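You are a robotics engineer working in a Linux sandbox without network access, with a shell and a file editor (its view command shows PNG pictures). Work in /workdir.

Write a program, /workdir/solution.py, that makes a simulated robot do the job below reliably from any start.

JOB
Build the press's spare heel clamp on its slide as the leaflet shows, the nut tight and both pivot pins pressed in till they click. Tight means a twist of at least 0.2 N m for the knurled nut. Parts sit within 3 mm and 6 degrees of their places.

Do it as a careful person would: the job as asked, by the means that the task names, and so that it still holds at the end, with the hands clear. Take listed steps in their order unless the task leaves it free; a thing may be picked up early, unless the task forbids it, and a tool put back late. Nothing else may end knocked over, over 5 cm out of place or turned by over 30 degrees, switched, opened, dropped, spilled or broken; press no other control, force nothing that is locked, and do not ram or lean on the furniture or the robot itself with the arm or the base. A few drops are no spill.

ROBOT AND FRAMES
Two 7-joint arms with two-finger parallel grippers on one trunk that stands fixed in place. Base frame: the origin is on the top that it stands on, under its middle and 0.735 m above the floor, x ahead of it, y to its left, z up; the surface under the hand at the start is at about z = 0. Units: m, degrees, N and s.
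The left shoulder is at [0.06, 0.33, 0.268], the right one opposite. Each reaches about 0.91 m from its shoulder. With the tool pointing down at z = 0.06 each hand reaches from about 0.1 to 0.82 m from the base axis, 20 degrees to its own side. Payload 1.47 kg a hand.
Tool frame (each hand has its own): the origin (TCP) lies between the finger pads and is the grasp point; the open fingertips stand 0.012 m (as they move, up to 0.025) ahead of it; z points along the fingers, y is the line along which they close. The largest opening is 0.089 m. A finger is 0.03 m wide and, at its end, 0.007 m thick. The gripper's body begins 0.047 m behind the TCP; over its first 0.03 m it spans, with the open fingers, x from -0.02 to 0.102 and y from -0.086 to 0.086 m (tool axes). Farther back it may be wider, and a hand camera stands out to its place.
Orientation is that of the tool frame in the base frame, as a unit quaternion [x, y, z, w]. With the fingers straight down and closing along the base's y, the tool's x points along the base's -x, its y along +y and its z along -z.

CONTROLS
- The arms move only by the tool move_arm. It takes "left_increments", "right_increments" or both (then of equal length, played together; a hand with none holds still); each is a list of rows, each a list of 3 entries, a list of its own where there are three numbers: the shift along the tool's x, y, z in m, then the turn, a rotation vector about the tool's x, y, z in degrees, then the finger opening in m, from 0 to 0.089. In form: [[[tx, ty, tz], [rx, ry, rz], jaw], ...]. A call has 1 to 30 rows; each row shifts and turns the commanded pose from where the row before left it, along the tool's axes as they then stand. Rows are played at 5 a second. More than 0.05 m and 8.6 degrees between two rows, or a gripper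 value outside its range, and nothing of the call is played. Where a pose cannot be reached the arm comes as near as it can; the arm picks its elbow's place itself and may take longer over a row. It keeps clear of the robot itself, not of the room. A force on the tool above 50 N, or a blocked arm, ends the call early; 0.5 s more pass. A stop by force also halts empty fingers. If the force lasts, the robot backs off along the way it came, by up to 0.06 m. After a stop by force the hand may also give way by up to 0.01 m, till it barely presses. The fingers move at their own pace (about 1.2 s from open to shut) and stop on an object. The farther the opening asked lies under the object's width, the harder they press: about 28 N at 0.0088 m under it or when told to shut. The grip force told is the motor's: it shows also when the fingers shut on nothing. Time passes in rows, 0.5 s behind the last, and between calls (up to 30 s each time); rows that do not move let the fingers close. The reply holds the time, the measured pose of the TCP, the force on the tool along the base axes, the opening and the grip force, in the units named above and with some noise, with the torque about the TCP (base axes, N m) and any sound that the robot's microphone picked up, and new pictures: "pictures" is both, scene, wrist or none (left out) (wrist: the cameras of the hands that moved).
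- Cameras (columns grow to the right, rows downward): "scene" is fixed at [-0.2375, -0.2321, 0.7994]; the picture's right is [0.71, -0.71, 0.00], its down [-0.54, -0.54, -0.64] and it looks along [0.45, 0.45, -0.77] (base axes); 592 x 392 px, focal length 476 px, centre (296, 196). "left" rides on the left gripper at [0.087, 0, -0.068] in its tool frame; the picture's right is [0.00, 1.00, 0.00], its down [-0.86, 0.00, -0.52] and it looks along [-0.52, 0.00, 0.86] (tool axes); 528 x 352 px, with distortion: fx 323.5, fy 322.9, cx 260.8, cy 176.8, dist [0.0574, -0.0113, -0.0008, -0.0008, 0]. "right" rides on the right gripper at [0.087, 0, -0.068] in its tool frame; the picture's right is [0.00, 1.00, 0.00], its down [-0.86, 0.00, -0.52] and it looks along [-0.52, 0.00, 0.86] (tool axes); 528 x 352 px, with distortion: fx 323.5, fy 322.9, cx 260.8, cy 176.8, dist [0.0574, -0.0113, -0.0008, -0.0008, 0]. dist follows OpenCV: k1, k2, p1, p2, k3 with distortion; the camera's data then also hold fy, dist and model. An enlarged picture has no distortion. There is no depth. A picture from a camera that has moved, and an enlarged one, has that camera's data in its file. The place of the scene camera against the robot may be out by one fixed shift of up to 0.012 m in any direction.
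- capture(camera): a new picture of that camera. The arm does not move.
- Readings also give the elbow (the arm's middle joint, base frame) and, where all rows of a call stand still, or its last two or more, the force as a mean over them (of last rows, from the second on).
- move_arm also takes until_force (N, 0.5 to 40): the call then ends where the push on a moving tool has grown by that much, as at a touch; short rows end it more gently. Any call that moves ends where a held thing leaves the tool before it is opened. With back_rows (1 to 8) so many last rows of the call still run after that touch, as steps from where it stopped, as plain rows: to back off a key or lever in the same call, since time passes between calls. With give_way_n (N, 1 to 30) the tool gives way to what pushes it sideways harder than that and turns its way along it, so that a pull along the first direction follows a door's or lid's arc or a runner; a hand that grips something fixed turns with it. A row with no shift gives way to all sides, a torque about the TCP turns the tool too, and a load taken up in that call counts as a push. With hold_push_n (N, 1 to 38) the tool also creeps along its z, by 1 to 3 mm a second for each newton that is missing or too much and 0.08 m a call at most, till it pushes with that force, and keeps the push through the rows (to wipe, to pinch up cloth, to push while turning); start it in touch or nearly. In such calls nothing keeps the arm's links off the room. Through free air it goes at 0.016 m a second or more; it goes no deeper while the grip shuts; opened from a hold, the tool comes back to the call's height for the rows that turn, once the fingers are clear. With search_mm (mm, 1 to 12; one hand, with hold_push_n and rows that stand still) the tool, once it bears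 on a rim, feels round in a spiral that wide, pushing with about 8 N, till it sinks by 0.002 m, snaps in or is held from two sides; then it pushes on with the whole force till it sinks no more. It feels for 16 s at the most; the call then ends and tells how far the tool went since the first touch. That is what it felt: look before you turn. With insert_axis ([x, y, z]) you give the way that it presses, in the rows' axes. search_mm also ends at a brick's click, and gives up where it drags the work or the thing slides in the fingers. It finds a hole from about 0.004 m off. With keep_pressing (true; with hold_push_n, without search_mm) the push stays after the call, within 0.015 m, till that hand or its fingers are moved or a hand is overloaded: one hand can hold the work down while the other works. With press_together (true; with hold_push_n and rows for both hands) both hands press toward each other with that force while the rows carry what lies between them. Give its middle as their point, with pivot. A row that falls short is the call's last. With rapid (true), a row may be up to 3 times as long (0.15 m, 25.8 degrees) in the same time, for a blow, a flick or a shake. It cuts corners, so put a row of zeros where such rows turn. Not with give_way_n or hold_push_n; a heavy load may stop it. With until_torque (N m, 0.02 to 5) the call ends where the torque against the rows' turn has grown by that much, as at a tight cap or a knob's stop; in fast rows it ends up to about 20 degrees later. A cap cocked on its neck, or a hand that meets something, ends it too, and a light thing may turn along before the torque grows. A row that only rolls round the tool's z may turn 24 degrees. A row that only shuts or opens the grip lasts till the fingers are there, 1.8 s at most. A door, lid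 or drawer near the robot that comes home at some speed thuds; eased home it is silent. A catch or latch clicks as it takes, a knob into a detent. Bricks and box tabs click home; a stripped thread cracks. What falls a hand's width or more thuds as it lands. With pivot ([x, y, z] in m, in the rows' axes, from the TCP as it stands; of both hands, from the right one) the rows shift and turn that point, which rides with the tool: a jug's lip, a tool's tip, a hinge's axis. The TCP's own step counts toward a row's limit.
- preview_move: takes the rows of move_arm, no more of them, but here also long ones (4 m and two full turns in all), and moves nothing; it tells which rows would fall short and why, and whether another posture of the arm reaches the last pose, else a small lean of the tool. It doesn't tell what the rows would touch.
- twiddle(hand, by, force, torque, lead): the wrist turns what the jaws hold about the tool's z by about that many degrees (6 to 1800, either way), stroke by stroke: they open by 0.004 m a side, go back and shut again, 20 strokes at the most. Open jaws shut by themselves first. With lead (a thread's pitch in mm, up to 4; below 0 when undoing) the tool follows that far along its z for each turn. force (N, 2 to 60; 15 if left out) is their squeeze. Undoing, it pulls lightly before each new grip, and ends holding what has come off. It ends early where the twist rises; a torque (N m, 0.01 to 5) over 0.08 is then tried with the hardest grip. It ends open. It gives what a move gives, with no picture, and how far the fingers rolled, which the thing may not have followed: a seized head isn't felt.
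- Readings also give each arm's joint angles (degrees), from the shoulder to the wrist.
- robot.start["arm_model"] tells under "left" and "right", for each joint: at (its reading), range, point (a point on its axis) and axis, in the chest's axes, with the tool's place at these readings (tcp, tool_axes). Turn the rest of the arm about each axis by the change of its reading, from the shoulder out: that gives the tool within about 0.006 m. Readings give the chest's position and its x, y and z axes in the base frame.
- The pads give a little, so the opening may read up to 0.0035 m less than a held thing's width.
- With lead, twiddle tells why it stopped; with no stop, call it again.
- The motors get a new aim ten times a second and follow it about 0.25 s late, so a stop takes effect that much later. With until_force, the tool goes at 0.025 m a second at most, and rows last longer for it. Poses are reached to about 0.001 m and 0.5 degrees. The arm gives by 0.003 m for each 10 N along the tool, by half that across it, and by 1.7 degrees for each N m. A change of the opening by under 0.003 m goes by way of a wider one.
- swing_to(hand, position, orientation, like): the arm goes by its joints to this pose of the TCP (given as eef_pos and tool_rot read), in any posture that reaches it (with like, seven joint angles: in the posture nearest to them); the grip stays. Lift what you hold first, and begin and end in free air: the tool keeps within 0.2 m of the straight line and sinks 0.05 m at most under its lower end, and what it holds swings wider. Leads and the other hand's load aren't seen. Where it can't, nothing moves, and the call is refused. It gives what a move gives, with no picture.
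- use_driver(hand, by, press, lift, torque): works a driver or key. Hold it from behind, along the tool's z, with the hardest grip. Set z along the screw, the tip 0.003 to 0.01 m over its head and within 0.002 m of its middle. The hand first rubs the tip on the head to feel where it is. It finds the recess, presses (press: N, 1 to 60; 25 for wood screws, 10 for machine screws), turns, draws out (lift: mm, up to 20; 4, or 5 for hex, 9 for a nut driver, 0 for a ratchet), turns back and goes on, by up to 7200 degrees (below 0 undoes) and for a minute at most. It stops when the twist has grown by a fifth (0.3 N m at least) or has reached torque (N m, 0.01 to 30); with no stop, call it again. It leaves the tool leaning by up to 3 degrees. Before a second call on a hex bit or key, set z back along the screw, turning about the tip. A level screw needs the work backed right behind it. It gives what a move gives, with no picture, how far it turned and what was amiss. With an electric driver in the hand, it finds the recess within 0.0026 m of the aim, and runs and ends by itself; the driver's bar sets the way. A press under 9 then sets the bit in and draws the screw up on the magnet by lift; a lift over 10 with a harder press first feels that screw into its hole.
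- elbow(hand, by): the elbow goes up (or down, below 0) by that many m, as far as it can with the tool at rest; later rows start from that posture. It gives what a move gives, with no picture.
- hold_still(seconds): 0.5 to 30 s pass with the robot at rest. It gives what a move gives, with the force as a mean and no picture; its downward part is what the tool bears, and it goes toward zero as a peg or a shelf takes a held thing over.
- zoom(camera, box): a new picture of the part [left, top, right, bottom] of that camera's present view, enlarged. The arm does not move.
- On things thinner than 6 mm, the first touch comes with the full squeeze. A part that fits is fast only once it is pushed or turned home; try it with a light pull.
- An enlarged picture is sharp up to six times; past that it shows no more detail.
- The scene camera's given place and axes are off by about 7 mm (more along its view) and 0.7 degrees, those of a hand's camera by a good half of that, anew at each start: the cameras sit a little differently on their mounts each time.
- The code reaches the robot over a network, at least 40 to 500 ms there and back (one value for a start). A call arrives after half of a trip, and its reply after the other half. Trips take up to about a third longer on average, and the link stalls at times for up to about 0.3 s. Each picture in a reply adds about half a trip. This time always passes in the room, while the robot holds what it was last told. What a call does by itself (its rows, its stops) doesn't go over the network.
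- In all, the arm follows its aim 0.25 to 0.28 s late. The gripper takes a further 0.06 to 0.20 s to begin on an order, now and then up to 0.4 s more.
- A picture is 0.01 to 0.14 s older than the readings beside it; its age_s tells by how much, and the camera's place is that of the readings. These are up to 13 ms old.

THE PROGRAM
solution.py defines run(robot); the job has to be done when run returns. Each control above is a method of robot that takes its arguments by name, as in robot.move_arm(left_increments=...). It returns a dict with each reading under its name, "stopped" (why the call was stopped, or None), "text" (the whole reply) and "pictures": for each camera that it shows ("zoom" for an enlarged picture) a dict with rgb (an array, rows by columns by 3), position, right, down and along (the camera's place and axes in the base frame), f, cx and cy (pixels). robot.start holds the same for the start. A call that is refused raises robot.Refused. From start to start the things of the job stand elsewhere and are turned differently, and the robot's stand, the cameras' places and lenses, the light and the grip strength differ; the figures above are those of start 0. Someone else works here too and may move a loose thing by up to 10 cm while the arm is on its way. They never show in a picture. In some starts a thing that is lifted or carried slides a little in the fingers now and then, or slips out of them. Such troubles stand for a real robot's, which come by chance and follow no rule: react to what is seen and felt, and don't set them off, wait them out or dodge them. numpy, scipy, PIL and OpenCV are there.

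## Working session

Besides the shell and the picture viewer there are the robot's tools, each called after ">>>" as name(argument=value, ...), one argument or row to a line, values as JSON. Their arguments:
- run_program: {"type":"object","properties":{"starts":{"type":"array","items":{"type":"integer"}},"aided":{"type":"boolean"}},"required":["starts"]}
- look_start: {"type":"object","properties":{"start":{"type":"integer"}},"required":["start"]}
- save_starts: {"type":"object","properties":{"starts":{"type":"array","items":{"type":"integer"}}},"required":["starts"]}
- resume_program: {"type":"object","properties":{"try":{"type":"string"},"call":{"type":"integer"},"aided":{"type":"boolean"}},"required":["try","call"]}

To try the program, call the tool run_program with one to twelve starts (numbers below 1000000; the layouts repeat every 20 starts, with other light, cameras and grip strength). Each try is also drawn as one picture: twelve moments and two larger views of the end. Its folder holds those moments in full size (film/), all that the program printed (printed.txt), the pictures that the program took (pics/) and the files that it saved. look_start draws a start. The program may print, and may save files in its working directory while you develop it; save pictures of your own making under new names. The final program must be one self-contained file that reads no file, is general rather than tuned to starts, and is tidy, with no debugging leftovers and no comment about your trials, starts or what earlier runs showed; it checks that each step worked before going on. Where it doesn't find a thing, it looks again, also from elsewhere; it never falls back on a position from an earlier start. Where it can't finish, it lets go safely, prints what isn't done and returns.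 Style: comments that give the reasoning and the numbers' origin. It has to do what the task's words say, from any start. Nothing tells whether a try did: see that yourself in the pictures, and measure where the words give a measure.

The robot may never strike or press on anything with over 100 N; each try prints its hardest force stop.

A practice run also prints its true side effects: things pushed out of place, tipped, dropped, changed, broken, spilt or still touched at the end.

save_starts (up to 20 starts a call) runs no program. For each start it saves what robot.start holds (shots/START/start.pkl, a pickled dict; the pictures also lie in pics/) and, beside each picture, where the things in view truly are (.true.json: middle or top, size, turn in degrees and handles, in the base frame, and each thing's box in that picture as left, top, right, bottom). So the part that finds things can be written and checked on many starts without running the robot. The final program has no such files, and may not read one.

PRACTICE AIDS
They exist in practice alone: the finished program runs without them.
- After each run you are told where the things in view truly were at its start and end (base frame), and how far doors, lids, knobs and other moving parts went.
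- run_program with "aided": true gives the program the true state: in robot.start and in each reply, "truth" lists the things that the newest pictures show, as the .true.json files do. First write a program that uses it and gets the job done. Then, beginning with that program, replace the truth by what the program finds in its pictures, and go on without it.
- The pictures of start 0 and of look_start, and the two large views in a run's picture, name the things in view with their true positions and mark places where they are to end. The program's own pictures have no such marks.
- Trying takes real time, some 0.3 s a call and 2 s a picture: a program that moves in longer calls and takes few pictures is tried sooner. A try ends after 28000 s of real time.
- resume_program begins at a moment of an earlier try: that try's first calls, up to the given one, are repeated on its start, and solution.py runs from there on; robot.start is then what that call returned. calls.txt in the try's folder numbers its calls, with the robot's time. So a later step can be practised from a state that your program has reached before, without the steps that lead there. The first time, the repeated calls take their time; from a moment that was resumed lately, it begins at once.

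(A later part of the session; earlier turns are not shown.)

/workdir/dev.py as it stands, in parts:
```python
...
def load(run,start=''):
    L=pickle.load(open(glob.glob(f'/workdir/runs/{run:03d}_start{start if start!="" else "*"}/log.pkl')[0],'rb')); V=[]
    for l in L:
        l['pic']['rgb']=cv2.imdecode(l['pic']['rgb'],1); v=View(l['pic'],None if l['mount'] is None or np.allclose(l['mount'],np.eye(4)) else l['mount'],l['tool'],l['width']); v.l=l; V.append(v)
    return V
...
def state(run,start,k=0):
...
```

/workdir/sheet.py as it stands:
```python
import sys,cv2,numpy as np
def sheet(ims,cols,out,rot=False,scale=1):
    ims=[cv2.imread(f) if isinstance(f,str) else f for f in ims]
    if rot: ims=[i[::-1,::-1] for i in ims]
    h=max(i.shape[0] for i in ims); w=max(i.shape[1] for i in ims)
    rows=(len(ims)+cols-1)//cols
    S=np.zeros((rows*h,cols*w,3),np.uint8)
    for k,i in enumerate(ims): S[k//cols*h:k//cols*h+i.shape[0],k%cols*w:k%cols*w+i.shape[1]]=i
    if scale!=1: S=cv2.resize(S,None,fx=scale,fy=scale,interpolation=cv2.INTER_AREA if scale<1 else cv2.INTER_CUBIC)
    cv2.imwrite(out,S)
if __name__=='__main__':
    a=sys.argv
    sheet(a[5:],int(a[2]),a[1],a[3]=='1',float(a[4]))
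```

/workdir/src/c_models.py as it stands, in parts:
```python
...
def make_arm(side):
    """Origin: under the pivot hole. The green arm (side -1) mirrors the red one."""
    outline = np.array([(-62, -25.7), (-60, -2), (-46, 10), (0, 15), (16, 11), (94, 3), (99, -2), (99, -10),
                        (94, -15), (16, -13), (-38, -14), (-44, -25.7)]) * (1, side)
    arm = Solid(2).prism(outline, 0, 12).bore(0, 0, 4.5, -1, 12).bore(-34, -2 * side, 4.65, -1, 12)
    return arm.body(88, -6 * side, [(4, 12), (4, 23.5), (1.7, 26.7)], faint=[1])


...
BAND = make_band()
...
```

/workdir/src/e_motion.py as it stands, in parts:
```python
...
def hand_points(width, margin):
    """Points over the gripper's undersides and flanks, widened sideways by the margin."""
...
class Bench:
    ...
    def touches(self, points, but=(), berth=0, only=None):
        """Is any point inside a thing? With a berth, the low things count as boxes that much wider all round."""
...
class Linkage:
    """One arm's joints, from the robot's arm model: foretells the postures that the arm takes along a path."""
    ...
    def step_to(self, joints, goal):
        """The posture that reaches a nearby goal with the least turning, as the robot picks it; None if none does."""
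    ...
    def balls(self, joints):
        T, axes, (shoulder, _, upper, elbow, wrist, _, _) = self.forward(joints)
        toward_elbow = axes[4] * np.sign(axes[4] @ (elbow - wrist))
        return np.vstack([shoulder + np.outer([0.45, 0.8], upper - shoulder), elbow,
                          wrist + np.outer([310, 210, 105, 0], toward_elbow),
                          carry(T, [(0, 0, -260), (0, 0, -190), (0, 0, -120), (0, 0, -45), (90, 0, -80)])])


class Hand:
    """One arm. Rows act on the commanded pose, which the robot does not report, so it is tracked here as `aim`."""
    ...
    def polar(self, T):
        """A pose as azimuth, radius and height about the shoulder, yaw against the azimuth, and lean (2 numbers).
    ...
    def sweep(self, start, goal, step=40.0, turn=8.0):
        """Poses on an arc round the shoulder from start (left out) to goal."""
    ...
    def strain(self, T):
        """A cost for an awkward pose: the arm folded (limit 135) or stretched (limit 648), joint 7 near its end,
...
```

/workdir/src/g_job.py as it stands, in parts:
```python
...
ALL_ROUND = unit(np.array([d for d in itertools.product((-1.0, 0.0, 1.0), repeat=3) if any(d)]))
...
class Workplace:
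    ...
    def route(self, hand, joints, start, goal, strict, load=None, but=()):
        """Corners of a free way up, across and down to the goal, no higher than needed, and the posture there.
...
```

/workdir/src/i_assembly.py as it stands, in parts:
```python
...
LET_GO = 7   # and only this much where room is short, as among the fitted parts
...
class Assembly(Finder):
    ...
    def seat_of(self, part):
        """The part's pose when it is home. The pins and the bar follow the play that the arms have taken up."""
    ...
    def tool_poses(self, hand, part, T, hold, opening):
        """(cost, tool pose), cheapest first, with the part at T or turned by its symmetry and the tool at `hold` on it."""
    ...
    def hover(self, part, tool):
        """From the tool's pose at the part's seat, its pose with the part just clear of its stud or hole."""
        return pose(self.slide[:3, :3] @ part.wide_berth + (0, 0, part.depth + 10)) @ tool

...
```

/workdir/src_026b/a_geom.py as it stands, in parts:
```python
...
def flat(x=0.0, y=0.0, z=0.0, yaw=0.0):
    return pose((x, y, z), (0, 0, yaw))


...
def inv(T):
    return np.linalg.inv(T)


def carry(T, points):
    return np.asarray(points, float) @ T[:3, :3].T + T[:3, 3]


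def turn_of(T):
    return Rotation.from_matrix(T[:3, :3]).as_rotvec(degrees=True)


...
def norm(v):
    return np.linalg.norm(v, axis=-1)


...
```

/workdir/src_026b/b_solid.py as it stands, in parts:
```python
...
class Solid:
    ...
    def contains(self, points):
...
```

View /workdir/pics/a.png

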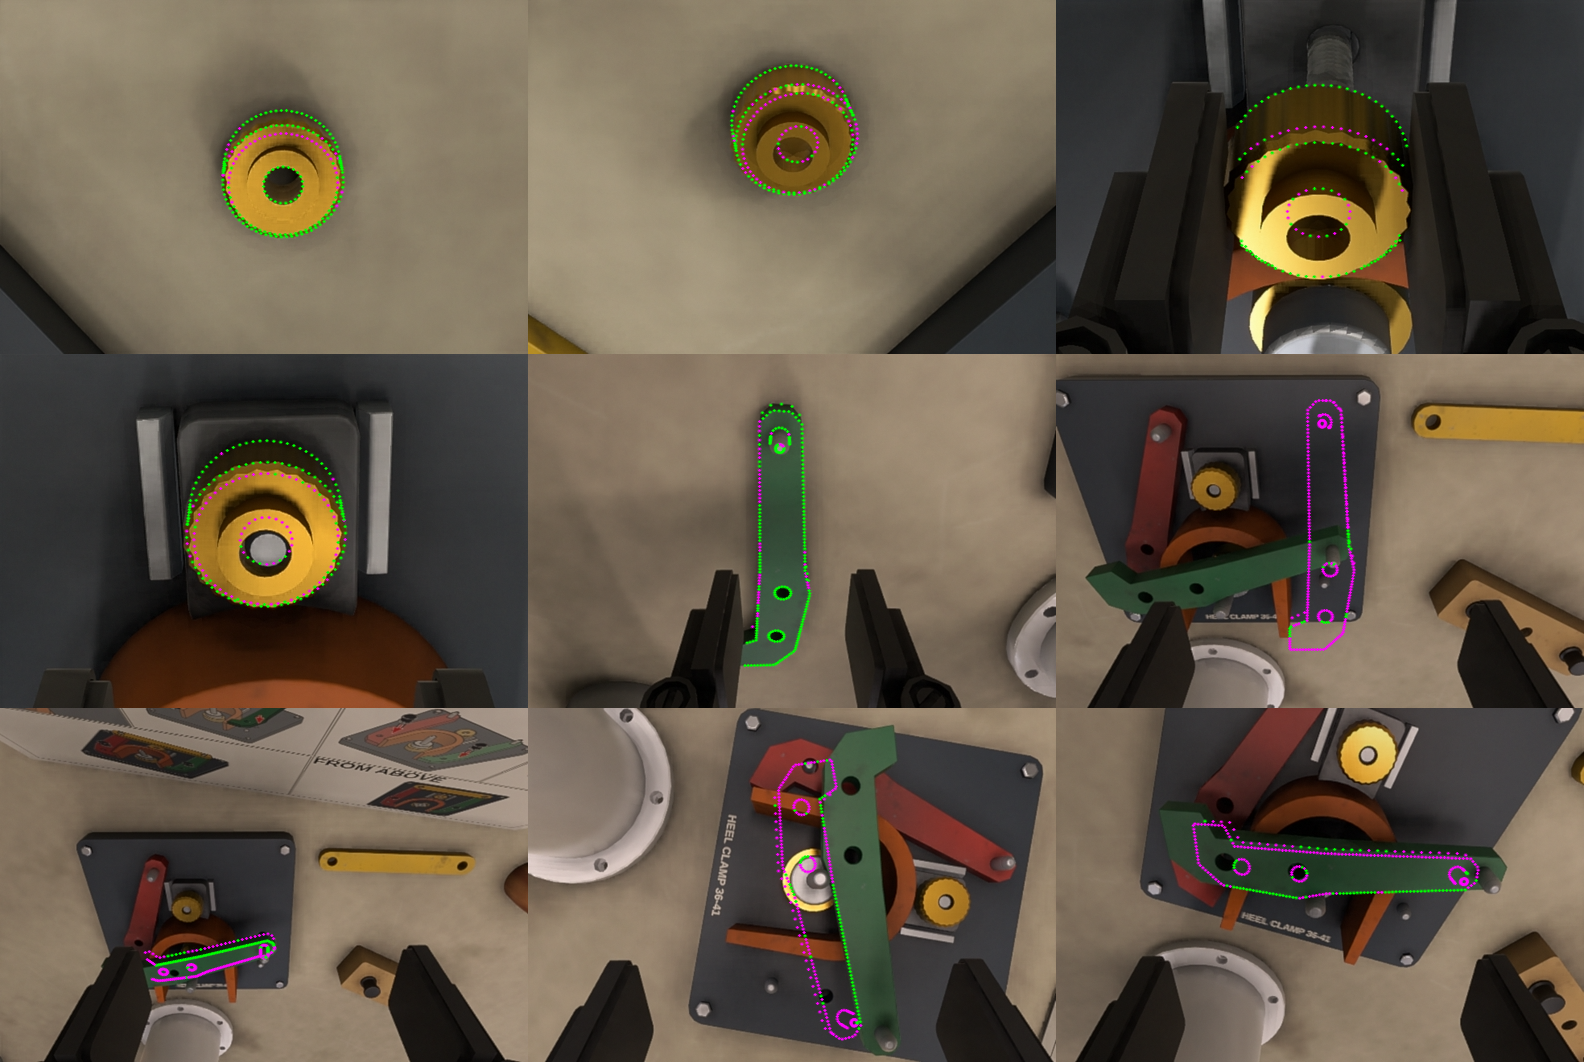

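```bash
cd /workdir && for s in 6 8 9 11; do echo "## $s"; sed -n '/^== red arm [0-9]/,/^== red arm.s/p' runs/028_start$s/dbg.txt | grep -v "SETB\|cands\|examine\|sight" | sed 's/array//g; s/  */ /g' | cut -c1-150; done; echo; sed -n '/^== heel/,/^== knur/p' runs/028_start19/dbg.txt | grep -v "SETB\|cands\|examine\|sight"| sed 's/array//g; s/  */ /g' | cut -c1-150
```

```text
## 6
== red arm 468.6
 STATE 4
 choose right 4.57 4.57 True [([ 47., 184., 29., -47., 7., 7.]), ([ 7., 235., 47., -11., 2., 10.])]
 grip 479.6 22.5 22.0 miss [-0.6 0.3 -0.2] [-0.4 -0.5 -0.1]
 held first 0.35
 held 23 0.92 [-12. -0.2 -0.4] [-0.9 9.3 -1.5] 21.6
 STATE 5
red arm: there is no free way to its seat
 STATE 6
 choose right 4.74 4.74 True [([ 49., 190., 29., -48., 7., 7.]), ([ 7., 235., 47., -11., 2., 10.])]
 grip 631.0 22.3 21.5 miss [0.1 0.9 0.3] [0. 0. 0.8]
 held first 0.35
 held 38 0.87 [-14.1 -0.7 0.4] [-0.5 10.3 -2. ] 21.1
 STATE 7
red arm: there is no free way to its seat
 STATE 8
 choose right 4.92 4.92 True [([ 50., 188., 29., -49., 8., 7.]), ([ 7., 235., 47., -11., 2., 10.])]
 grip 697.2 22.3 22.0 miss [-0.6 -0.2 -0.7] [-0.3 -0.4 -0.4]
 held first 0.2
 held 43 0.32 [-11.1 -1. 6.4] [-0.4 26.7 2.1] 40.4
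red arm: it does not lie in the fingers as it should
 STATE 9
 choose right 5.85 5.85 True [([ 63., 161., 30., -62., 18., 9.]), ([ 8., 222., 48., -12., 4., 20.])]
 grip 770.6 23.1 21.9 miss [ 1.6 -0.3 -0.7] [-0.4 -0.4 -0.6]
red arm: the right hand did not get to its goal 
 STATE 10
 choose right 5.89 5.89 True [([ 63., 161., 30., -63., 18., 9.]), ([ 8., 222., 48., -12., 4., 20.])]
 grip 837.8 22.9 22.2 miss [-1. -0. -0.3] [ 1. 0.4 -0.4]
 held 52 0.94 [-0.4 -0.3 -0.6] [-0. 3.4 -0.2] 22.9
 held 53 0.95 [-0.5 -0.1 -0.4] [-0.2 3.1 0. ] 22.9
 STATE 11
red arm: there is no free way to its seat
 STATE 12
 choose right 5.87 5.87 True [([ 64., 162., 30., -63., 18., 9.]), ([ 8., 222., 48., -12., 4., 20.])]
 grip 911.7 23.5 21.7 miss [-1.2 0.2 0.6] [0.1 0. 0.7]
 held 58 0.92 [-0.9 -0.2 -0. ] [ 0.1 0.2 -0.3] 23.5
 down [-0.2 -1.1 5.7] [ 3.2 -0.7 -2.7]
 search [ 0.1 3.8 -0.8] [ 1.4 -2.1 -1.8] h: [0.0005, 0.0043, -0.0008] | stopped in row 3 (right hand): it sank and bears again, or is held from two si
 check 59 red arm 0.77 (-0.2,2.0,-0.0,3.4)
== green arm 943.6
 STATE 13
 choose right 2.65 2.65 True [([ 60., 259., 27., -54., 0., 0.]), ([-25., 234., 45., 29., 0., 0.])]
 grip 954.6 23.5 21.8 miss [ 0.3 0.2 -1.1] [-0.3 0.6 0.8]
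 held 61 0.94 [-0.6 -0.2 0.1] [-0. -0.3 0.2] 23.5
 down [ 0.6 -0.3 0. ] [-0.7 0.4 -2.3]
 check 62 green arm 0.9 (1.0,-0.9,-0.1,0.3)
== red arm's pivot pin 973.5
## 8
== red arm 343.4
 STATE 4
 choose right 3.03 3.03 True [([ 22., 283., 27., -40., 0., 0.]), ([ 7., 232., 45., -11., 0., 0.])]
 grip 351.6 22.2 27.6 miss [1.8 0.3 0. ] [ 0.3 -0.1 -0.2]
 held 22 0.96 [-0.1 0.3 -1.4] [0.2 3.6 0.7] 22.2
 STATE 5
red arm: there is no free way to its seat
 STATE 6
 choose right 2.86 2.86 True [([ 22., 284., 27., -39., 0., 0.]), ([ 7., 232., 45., -11., 0., 0.])]
 grip 384.7 22.4 28.2 miss [-1.1 -0.7 0. ] [0. 0. 0.4]
 held 27 0.96 [-0.5 0.3 -0.6] [-0. 0.6 -0.7] 22.4
 down [-0.2 0.1 0.5] [-0.7 -0.5 -2.6]
 check 28 red arm 0.97 (-0.0,0.5,-0.1,-0.1)
== green arm 396.9
 STATE 7
 choose right 2.62 2.62 True [([ 60., 249., 27., -48., 0., 0.]), ([-26., 235., 45., 29., 0., 0.])]
 grip 405.0 24.0 28.0 miss [ 0.1 0.6 -0.2] [-0.6 0.2 0.4]
 held 30 0.9 [-0.3 0.8 0.4] [ 0.1 -0.2 -0.2] 24.0
 down [ 0.2 -0.2 -0.5] [ 0.3 -0.1 -3. ]
 check 31 green arm 0.9 (0.7,-0.1,-0.2,-0.3)
== red arm's pivot pin 420.9
## 9
== red arm 389.5
 STATE 4
 choose left 8.03 8.03 True [([-33., 144., 30., 44., -14., 14.]), ([-35., 314., 48., 32., -10., 17.])]
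 choose left 7.96 7.96 True [([-37., 150., 30., 49., -15., 13.]), ([-35., 314., 48., 32., -10., 17.])]
 grip 402.1 20.5 22.0 miss [-0. 0.2 -0.5] [ 0.2 0.7 -0.1]
red arm: the left hand did not get to its goal 
 STATE 5
 choose left 7.46 7.46 True [([-33., 150., 30., 45., -14., 14.]), ([-35., 314., 48., 32., -10., 17.])]
 grip 471.8 20.5 22.3 miss [ 0.1 0.3 -0.2] [-1.8 -0.1 1.3]
red arm: the left hand did not get to its goal 
 STATE 6
 choose left 8.51 8.51 True [([-31., 145., 30., 44., -14., 14.]), ([-35., 314., 48., 32., -10., 17.])]
 grip 533.2 20.3 22.0 miss [ 0.6 -0.7 -0.3] [0.7 0. 0.3]
red arm: the left hand did not get to its goal 
 STATE 7
 STATE 8
 stopover (302.9,243.3,0.0,-8.0)
 STATE 9
 stopover (302.0,240.7,0.0,0.0)
 choose left 11.43 11.43 False [([-26., 145., 29., 40., -6., 8.]), ([-16., 344., 29., 12., -2., 10.])]
 grip 602.5 19.6 22.4 miss [-0. 0.4 0.2] [-0.1 0.5 0.9]
red arm: it lies awkwardly and is first laid where it can be taken better
 STATE 10
 choose left 2.42 2.42 True [([-18., 288., 27., 16., 0., 0.]), ([-40., 278., 45., 36., 0., 0.])]
 grip 642.5 23.4 22.1 miss [ 0.5 -0.4 0.6] [ 0.1 -0.2 0.4]
 held 44 0.92 [-0.3 -0.2 -0.3] [ 0.3 0. -0.1] 23.4
 down [-0.2 -0.5 0.3] [-0.3 0.6 -2.9]
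 check 45 red arm 0.91 (0.0,-0.7,0.1,0.0)
== green arm 657.1
 STATE 11
 choose left 2.53 2.53 True [([ 1., 270., 27., 15., 0., 0.]), ([-56., 377., 45., 59., 0., 0.])]
 grip 666.5 24.1 21.4 miss [-0.7 0.3 0.1] [0.3 0.6 0.8]
 held 47 0.88 [-0.8 0.6 0.5] [-0.1 -0.1 -0.2] 24.1
 down [-0.8 -0.2 -0.2] [ 0.1 -0.1 -3.3]
 check 48 green arm 0.86 (-0.3,-0.1,-0.0,0.0)
== red arm's pivot pin 683.6
## 11
== red arm 390.2
 STATE 6
 choose right 4.67 4.67 True [([ 46., 161., 30., -38., 12., 16.]), ([ 8., 223., 48., -12., 4., 20.])]
 grip 398.9 23.1 26.7 miss [-1.5 -1.3 -2. ] [-1.4 -1.4 2.4]
 held first 0.32
 held 30 0.87 [-1.2 -0.8 0.3] [ 0.1 8.5 -1. ] 23.1
 held first 0.23
 held 31 0.57 [-0. -0. -1.3] [-0. 22.8 -0.9] 23.1
 STATE 7
red arm: there is no free way to its seat
 STATE 8
 choose right 5.17 5.17 True [([ 46., 162., 30., -39., 13., 16.]), ([ 8., 223., 48., -12., 4., 20.])]
 grip 525.7 23.2 27.1 miss [-1. -0.3 -0.8] [-0.6 -2. -0.1]
 held 46 0.89 [ 0. -0.3 0. ] [-0. 1. -0.3] 23.2
 down [-0.5 -0.8 -0.1] [ 1.9 -0.4 -3. ]
 check 47 red arm 0.88 (-0.5,-0.3,-0.1,-0.1)
== green arm 540.4
 STATE 9
 choose right 2.69 2.69 True [([ 35., 314., 27., -29., 0., 0.]), ([-25., 235., 45., 29., 0., 0.])]
 grip 549.1 23.5 27.4 miss [ 1. 0. -1.7] [-1.3 0. 2.1]
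 held 49 0.84 [-0.4 0.2 0.6] [ 0.3 -0.2 -0.2] 23.5
 down [-1.2 -0.2 -0.3] [-0.6 -1.6 -1.1]
 check 50 green arm 0.91 (-0.8,0.5,-0.1,-0.2)
== red arm's pivot pin 564.6

== heel band 107.4
 STATE 2
 choose right 4.43 4.43 True [([ 87., 481., 46., 5., 2., -20.]), ([ 33., 304., 64., 72., 19., -6.])]
 grip 118.8 15.5 27.6 miss [ 1. -0.9 -0.9] [-0.5 1. 1.6]
 STATE 3
heel band: there is no free way to its seat
 STATE 4
 choose left 4.03 4.03 True [([-80., 183., 45., -7., 1., 10.]), ([-63., 552., 63., -12., 2., 10.])]
 cal left (271.8,-173.9,0.0,45.0) [ -1. 3.4 -10.5] [ 0.1 -0.1 0.6]
 choose left 3.53 3.53 True [([-80., 183., 45., -7., 1., 10.]), ([-63., 552., 63., -12., 2., 10.])]
 grip 177.5 14.6 27.5 miss [ 0.6 0.1 -1. ] [-0.5 -0.3 0.7]
 held 24 0.93 [0.1 0.3 0.3] [-0.4 -0.6 -1.1] 14.6
 down [-0.2 -0.8 24.4] [ 0.3 0.3 -1.7]
 search [0.7 0.6 0.5] [-0.1 -0.2 0.2] : [0.0007, 0.0025, -0.0225] | stopped in row 3 (left hand): it sank and bears again, or is held from two sides
 check 25 heel band 0.93 (-0.1,-0.4,0.1,-0.4)
== knurled nut 197.9
```

```bash
cd /workdir && cat > t.py <<'P'
from dev import *
S=make_arm(1); g=np.mgrid[-70:105:.5,-30:20:.5,0.25:28:.5].reshape(3,-1).T; m=S.contains(g); print(g[m].mean(0),m.sum()/8000)
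g=np.mgrid[-120:20:.5,-45:45:.5,0.25:36:1].reshape(3,-1).T; m=BAND.contains(g); print(g[m].mean(0),m.sum()/4000, 'tab',g[m&(g[:,0]>-22)].mean(0),(m&(g[:,0]>-22)).sum()/4000)
P
python3 t.py; for s in 3 5 10 16 18; do grep -A1 "^== red arm [0-9]\|^== green arm [0-9]" runs/028_start$s/dbg.txt >/dev/null; sed -n '/^== red arm [0-9]/,/^== red arm.s/p' runs/028_start$s/dbg.txt | grep "held\|choose" | sed 's/array//g; s/  */ /g' | cut -c1-130; done; grep -h "heel band" -A6 runs/028*/dbg.txt | grep "held" | cut -c1-80
```

```text
[13.47 -3.47  6.17] 44.286125
[-50.73   0.03  15.95] 80.203 tab [-3.74 -0.    5.67] 11.882
 choose left 3.45 3.45 True [([ -1., 202., 29., -5., 1., 10.]), ([-31., 252., 47., 27., -5., 9.])]
 held 22 0.92 [ 0.5 0.1 -0.9] [ 0.2 0.3 -0.2] 23.5
 choose left 2.57 2.57 True [([ 15., 235., 27., -12., 0., 0.]), ([-51., 337., 45., 55., 0., 0.])]
 choose left 2.51 2.51 True [([ 1., 227., 27., 4., 0., 0.]), ([-51., 337., 45., 55., 0., 0.])]
 held 26 0.8 [-3.4 0.4 4.6] [0. 1.1 0.2] 23.9
 held 27 0.87 [-0.3 0.5 -0.6] [ 0.2 0.6 -0.2] 23.9
 choose left 2.38 2.38 True [([ -5., 276., 27., -1., 0., 0.]), ([-31., 249., 45., 28., 0., 0.])]
 held 22 0.97 [-0.3 0.1 -0.1] [0.2 0.2 0.2] 23.9
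 choose left 3.59 3.59 True [([ 14., 184., 29., -5., 1., 10.]), ([-50., 340., 47., 54., -8., 6.])]
 choose left 3.6 3.6 True [([ 15., 188., 29., -6., 1., 10.]), ([-50., 340., 47., 54., -8., 6.])]
 held 30 0.84 [ 0.1 0.2 -0.1] [-0.1 0.3 0.3] 23.7
 choose left 2.43 2.43 True [([ -5., 241., 27., -11., 0., 0.]), ([-31., 248., 45., 28., 0., 0.])]
 held 22 0.96 [ 0.1 -1.2 0.1] [ 0.1 -0.4 -0.2] 24.2
 choose left 2.53 2.53 True [([ 14., 268., 27., -5., 0., 0.]), ([-51., 337., 45., 55., 0., 0.])]
 held 25 0.89 [-2.3 -0.3 3.3] [-0.1 -0.3 0.1] 23.8
 search [-1.6 1.2 -1.3] [-0.6 0.2 -2. ] : [-0.0019, 0.001, -0.0051] | stopped in row 3 (left hand): it sank and bears again, or is
 choose left 2.68 2.68 True [([-10., 221., 27., 1., 0., 0.]), ([-31., 248., 45., 28., 0., 0.])]
 held 26 0.96 [-0.4 -0.5 0.2] [ 0.3 -0.1 0.3] 24.2
 choose left 3.68 3.68 True [([ 17., 191., 29., -23., 4., 9.]), ([-50., 339., 47., 54., -8., 6.])]
 held 29 0.95 [-0.1 -0.3 -0.2] [-0.2 0.2 -0.1] 24.1
 choose left 2.37 2.37 True [([ -4., 254., 27., 2., 0., 0.]), ([-31., 248., 45., 28., 0., 0.])]
 held 26 0.97 [-0.3 -0.3 0.1] [ 0.1 -0.6 0.6] 23.3
 choose left 3.75 3.75 True [([ 16., 180., 29., -15., 3., 10.]), ([-50., 339., 47., 54., -8., 6.])]
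 held 29 0.98 [ 0.4 0.3 -0.5] [-0.1 0.3 0.2] 23.8
  held 15 0.96 [ 0.2 -0.8 -0.2] [0.2 0.1 0.7] 14.1
  search [-0.6  0.8  0. ] [-1.2  0.1  0.2] : [-0.0019, 0.0013, -0.0255] | stoppe
  held 18 0.96 [ 0.5 -0.3 -0.2] [-0.2 -0.1  0.1] 27.8
  held 23 0.93 [-0.3  0.1  0.3] [-0.2 -0.3 -0.8] 14.7
  held 26 0.96 [ 0.7 -0.1 -0.1] [ 0.   0.1 -0. ] 27.5
  held 19 0.95 [-0.  -0.9  0.2] [ 0.2 -0.1  0.4] 14.2
  held 22 0.96 [ 0.1 -0.3 -0.9] [-0.1 -0.  -0.4] 27.7
  held first 0.3
  held 15 0.95 [ 0.4  0.6 10.8] [-0.2  0.1 -0.7] 14.0
  held 16 0.97 [-0.1 -0.1  0.5] [ 0.1 -0.2  0.2] 14.0
  held 19 0.98 [ 0.5 -0.  -0.9] [-0.1 -0.1 -0.1] 27.7
  held 19 0.97 [-0.4 -0.3  0.9] [ 0.1 -0.2 -0.3] 13.8
  search [ 0.6  0.3 -1.2] [0. 1. 2.] : [-0.0019, -0.0002, -0.026] | stopped in r
  held 22 0.94 [ 0.9 -0.4 -0.9] [-0.3 -0.   0.2] 27.7
  held 24 0.93 [0.1 0.3 0.3] [-0.4 -0.6 -1.1] 14.6
  search [0.7 0.6 0.5] [-0.1 -0.2  0.2] : [0.0007, 0.0025, -0.0225] | stopped in
  held 27 0.96 [ 0.8 -0.  -0.6] [-0.   0.4  0.1] 27.4
  held 15 0.91 [ 0.3 -0.9  5.1] [-0.4 -0.5 -0.3] 14.1
  held 16 0.9 [0.3 0.1 0.1] [-0.1  0.   0.1] 14.1
  SOUND 96 181.1 play<try_travel<bring [313.1  56.3  99.7] stopped in row 10 (le
  held 15 0.93 [ 0.4 -0.1 -0.2] [ 0.5  0.3 -0.3] 14.1
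  held 18 0.97 [ 0.8  0.2 -1. ] [ 0.  -0.3  0.1] 26.9
  held 15 0.93 [-0.2 -0.5  0.5] [0.6 0.  0.4] 13.9
  held 18 0.91 [ 0.1 -0.3 -0.1] [ 0.  -0.6  0.2] 26.6
  held 15 0.85 [ 0.1 -0.5  0.2] [ 0.3 -4.3 -0.7] 14.1
  held 16 0.87 [0.1 0.3 0.5] [-0.1 -0.1  0. ] 14.1
  held 19 0.98 [ 0.3  0.  -1.1] [-0.2  0.1 -0.1] 27.7
  held 15 0.96 [-0.1 -0.3  0.1] [-0.2 -0.3 -2.3] 13.7
  search [ 0.3  1.  -0.1] [ 0.1 -1.2  0.2] h: [-0.0004, 0.0009, 0.0] | stopped i
  held 18 0.96 [-0.1 -0.  -0.5] [-0.  0. -0.] 27.7
  held 20 0.9 [ 0.  -0.2 -0.7] [ 0.  -0.3 -0.4] 13.9
  held 23 0.97 [ 0.5 -0.1 -0.7] [-0.1 -0.3 -0.1] 26.8
```

```bash
cd /workdir && awk '$2>="t402" && $2<"t420"' runs/028_start9/trace.txt | cut -c1-260 | head; echo; awk '$2>="t770" && $2<"t790"' runs/028_start6/trace.txt | cut -c1-260 | head -7; grep -h "preview" runs/028_start{8,19,6}/trace.txt | grep "bring" | awk 'length>70' | cut -c1-330 | head -5
```

```text
22 t41.9 l play<try_travel<look_at  p[257.9  69.4 122.8] F[0.2, -0.2, 0.6] M[0.0, 0.03, 0.03] w88.8 q[ 36 -19  17 154   8  44 -13] 
159 t402.1 l play<grip<pick  p[179.4 238.9  30.8] F[0.2, 0.7, -0.1] M[0.03, -0.02, 0.0] w20.5 q[ 20 -27   6 179  20  46  20] 
160 t403.5 l play<line<rise  p[179.1 238.9  42.9] F[0.4, -0.7, -2.4] M[0.01, -0.08, -0.01] w20.5 q[ 20 -31   6 178  18  51  21] 
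162 t408.2 l play<try_travel<bring  p[332.1 151.3  76.6] F[21.2, -0.4, 3.5] M[0.02, -0.36, -0.05] w21.0 q[ 20   0   9 143  10  53  18] 
163 t409.1 l play<grip<put_on  p[332.1 151.3  76.6] F[21.7, 0.1, 3.6] M[0.02, -0.38, 0.02] w21.0 q[ 20   0   9 143  10  53  18] 
165 t414.0 l play<try_travel<<genexpr>  p[164.8 242.1  60.6] F[0.1, 0.3, -2.0] M[-0.02, -0.06, -0.05] w21.3 q[ 18 -38   7 178  18  60  22] 
166 t417.8 l play<line<rise {'until_force': 4} p[165.1 242.7  35. ] F[-0.5, 0.4, -0.1] M[-0.02, 0.03, 0.04] w21.3 q[ 19 -30   7 180  20  50  21] stopped in row 15 (left hand): the force on the tool changed by as much as was asked
167 t419.1 l play<grip<let_go  p[165.1 242.7  35. ] F[0.6, -0.2, -0.2] M[0.03, -0.03, 0.02] w28.2 q[ 19 -30   7 180  20  50  21] 

42 t78.5 r play<try_travel<bring  p[ 222.5 -367.3   63.7] F[0.3, -0.4, -0.1] M[0.05, 0.01, 0.0] w35.7 q[ -9 -41  -6 179  -4  52   5] 
334 t770.6 r play<grip<pick  p[ 136.6 -187.7   30.3] F[-0.4, -0.4, -0.6] M[-0.01, -0.01, 0.0] w23.1 q[ 22 -28  32 177  40  50  16] 
335 t772.1 r play<line<rise  p[ 135.7 -186.7   42.5] F[0.5, 1.3, -2.4] M[0.01, -0.13, -0.03] w23.1 q[ 22 -33  31 177  39  54  17] 
337 t777.3 r play<try_travel<bring  p[ 295.  -295.7   77.2] F[15.8, 1.1, 3.2] M[0.0, -0.28, -0.01] w23.4 q[ -3 -15   9 158   6  55   5] 
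338 t778.4 r play<grip<put_on  p[ 295.  -295.8   77.2] F[15.4, 1.2, 3.3] M[0.03, -0.31, 0.01] w23.4 q[ -3 -15   9 158   6  55   5] 
340 t783.6 r play<try_travel<<genexpr>  p[ 123.9 -186.1   57.9] F[0.8, 0.6, -3.7] M[0.01, -0.04, 0.01] w23.4 q[ 23 -38  30 177  38  62  19] 
341 t787.7 r play<line<rise {'until_force': 4} p[ 123.1 -187.1   33. ] F[1.2, 0.4, -3.1] M[-0.01, -0.04, 0.0] w23.4 q[ 24 -30  31 178  41  52  17] stopped in row 15 (right hand): the force on the tool changed by as much as was asked
```

```bash
cd /workdir && cat > why2.py <<'P'
from dev import *
Hand.reaches=lambda s,g:True
def why(run,s,k):
    S=pickle.load(open(f'runs/{run:03d}_start{s}/states.pkl','rb'))
    name=[x['step'] for x in S[:k+1] if 'step' in x][-1]
    w,d=state(run,s,k); part=next(p for p in w.parts if p.name==name)
    h=next(h for h in w.hands if h.jaw==0); h.held=d['held']
    g=min(part.grasps,key=lambda g:norm((h.held@g.tool)[:3,3])+norm(turn_of(h.held@g.tool)))
    P=w.tool_poses(h,part,flat(z=g.short)@w.seat_of(part),inv(h.held),g.width+LET_GO)
    print('##',s,k,name,h.side,h.polar(h.aim).round(),h.joints.round(),len(P))
    if not P:
        T=w.seat_of(part)@inv(h.held); print('  strain',h.strain(T),'low',carry(T,hand_points(g.width+7,-1.5))[:,2].min(),[n for n in w.bench.things if w.bench.touches(carry(T,hand_points(g.width+7,1.5)),only=[n])])
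    for c,T in P[:2]:
        goal=w.hover(part,T); load=carry(h.held,part.solid.points[::3])
        print('  ',h.polar(goal).round(),[w.route(h,h.joints,h.aim,goal,False,l)[0] is not None for l in (load,None)])
    return w,h,part
if __name__=='__main__':
    for s in sys.argv[2:]: why(int(sys.argv[1]),*map(int,s.split(':')))
P
python3 why2.py 28 8:5 19:3 6:5 6:7 6:11 11:7
```

```text
## 8 5 red arm right [  8. 234.  66. -12.  -0.  -0.] [  4. -31.   7. 175.   6.  35.   9.] 0
  strain 0.02615373325962871 low 18.126741699286736 ['slide']
## 19 3 heel band right [ 87. 479.  58.   5.   2. -20.] [ 73.  12.  12. 144.  -4.   4.  -2.] 1
   [ 33. 304. 101.  72.  19.  -7.] [False, False]
## 6 5 red arm right [  8. 236.  68. -12.   2.  10.] [  4. -21.   3. 166.   4.  45.   7.] 0
  strain 0.029665127513161024 low 14.272914601621615 ['slide']
## 6 7 red arm right [  8. 236.  69. -12.   2.  10.] [ -5. -22.  13. 166.  10.  46.   4.] 0
  strain 0.03024486673967438 low 13.401792656992196 ['slide']
## 6 11 red arm right [  9. 223.  69. -13.   5.  23.] [ -1. -11.   7. 157.   6.  57.   5.] 0
  strain 0.029324583439059 low 18.529938828679807 ['slide']
## 11 7 red arm right [  9. 226.  70. -13.   6.  28.] [ -2.  -6.   7. 152.   6.  63.   6.] 0
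  strain 0.032654166564625484 low -11.626036654880188 ['slide']
```

```bash
cd /workdir && cat > t.py <<'P'
from why2 import *
w,h,part=why(28,19,3)
g=min(part.grasps,key=lambda g:norm((h.held@g.tool)[:3,3])+norm(turn_of(h.held@g.tool)))
T=w.tool_poses(h,part,w.seat_of(part),inv(h.held),g.width+7)[0][1]; goal=w.hover(part,T)
def what(q,T):
    o=w.hands[0]; b=h.linkage.balls(q); R=Linkage.RADII
    pts=(b[:9,None]+R[:9,None,None]*ALL_ROUND).reshape(-1,3)
    return [(norm(b[:,None]-o.linkage.balls(o.joints))<R[:,None]+R+15).any()]+[n for n in w.bench.things if w.bench.touches(pts,berth=13,only=[n])]+['g:'+n for n in w.bench.things if w.bench.touches(carry(T,hand_points(15,5))-(0,0,10),berth=13,only=[n])]
for H in (101,170,250):
    q=h.joints; a=flat(z=H-h.aim[2,3])@h.aim; b=flat(z=H-goal[2,3])@goal; out=[]
    for P in h.sweep(h.aim,a,25,14)+h.sweep(a,b,25,14):
        q=h.linkage.step_to(q,P)
        if q is None: out.append('ik'); break
        r=what(q,P)
        if r!=[False]: out.append((P[:3,3].round().tolist(),r))
    print(H,out[:4])
P
python3 t.py
```

```text
## 19 3 heel band right [ 87. 479.  58.   5.   2. -20.] [ 73.  12.  12. 144.  -4.   4.  -2.] 1
   [ 33. 304. 101.  72.  19.  -7.] [False, False]
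101 [([89.0, 148.0, 101.0], [np.False_, 'trunk']), ([313.0, -146.0, 101.0], [np.False_, 'g:last pin']), ([314.0, -163.0, 101.0], [np.False_, 'g:last pin'])]
170 [([89.0, 148.0, 103.0], [np.False_, 'trunk']), ([89.0, 148.0, 125.0], [np.False_, 'trunk']), ([89.0, 148.0, 148.0], [np.False_, 'trunk']), ([89.0, 148.0, 170.0], [np.False_, 'trunk'])]
250 [([89.0, 148.0, 106.0], [np.False_, 'trunk']), ([89.0, 148.0, 130.0], [np.False_, 'trunk']), ([89.0, 148.0, 154.0], [np.False_, 'trunk']), ([89.0, 148.0, 178.0], [np.False_, 'trunk'])]
```

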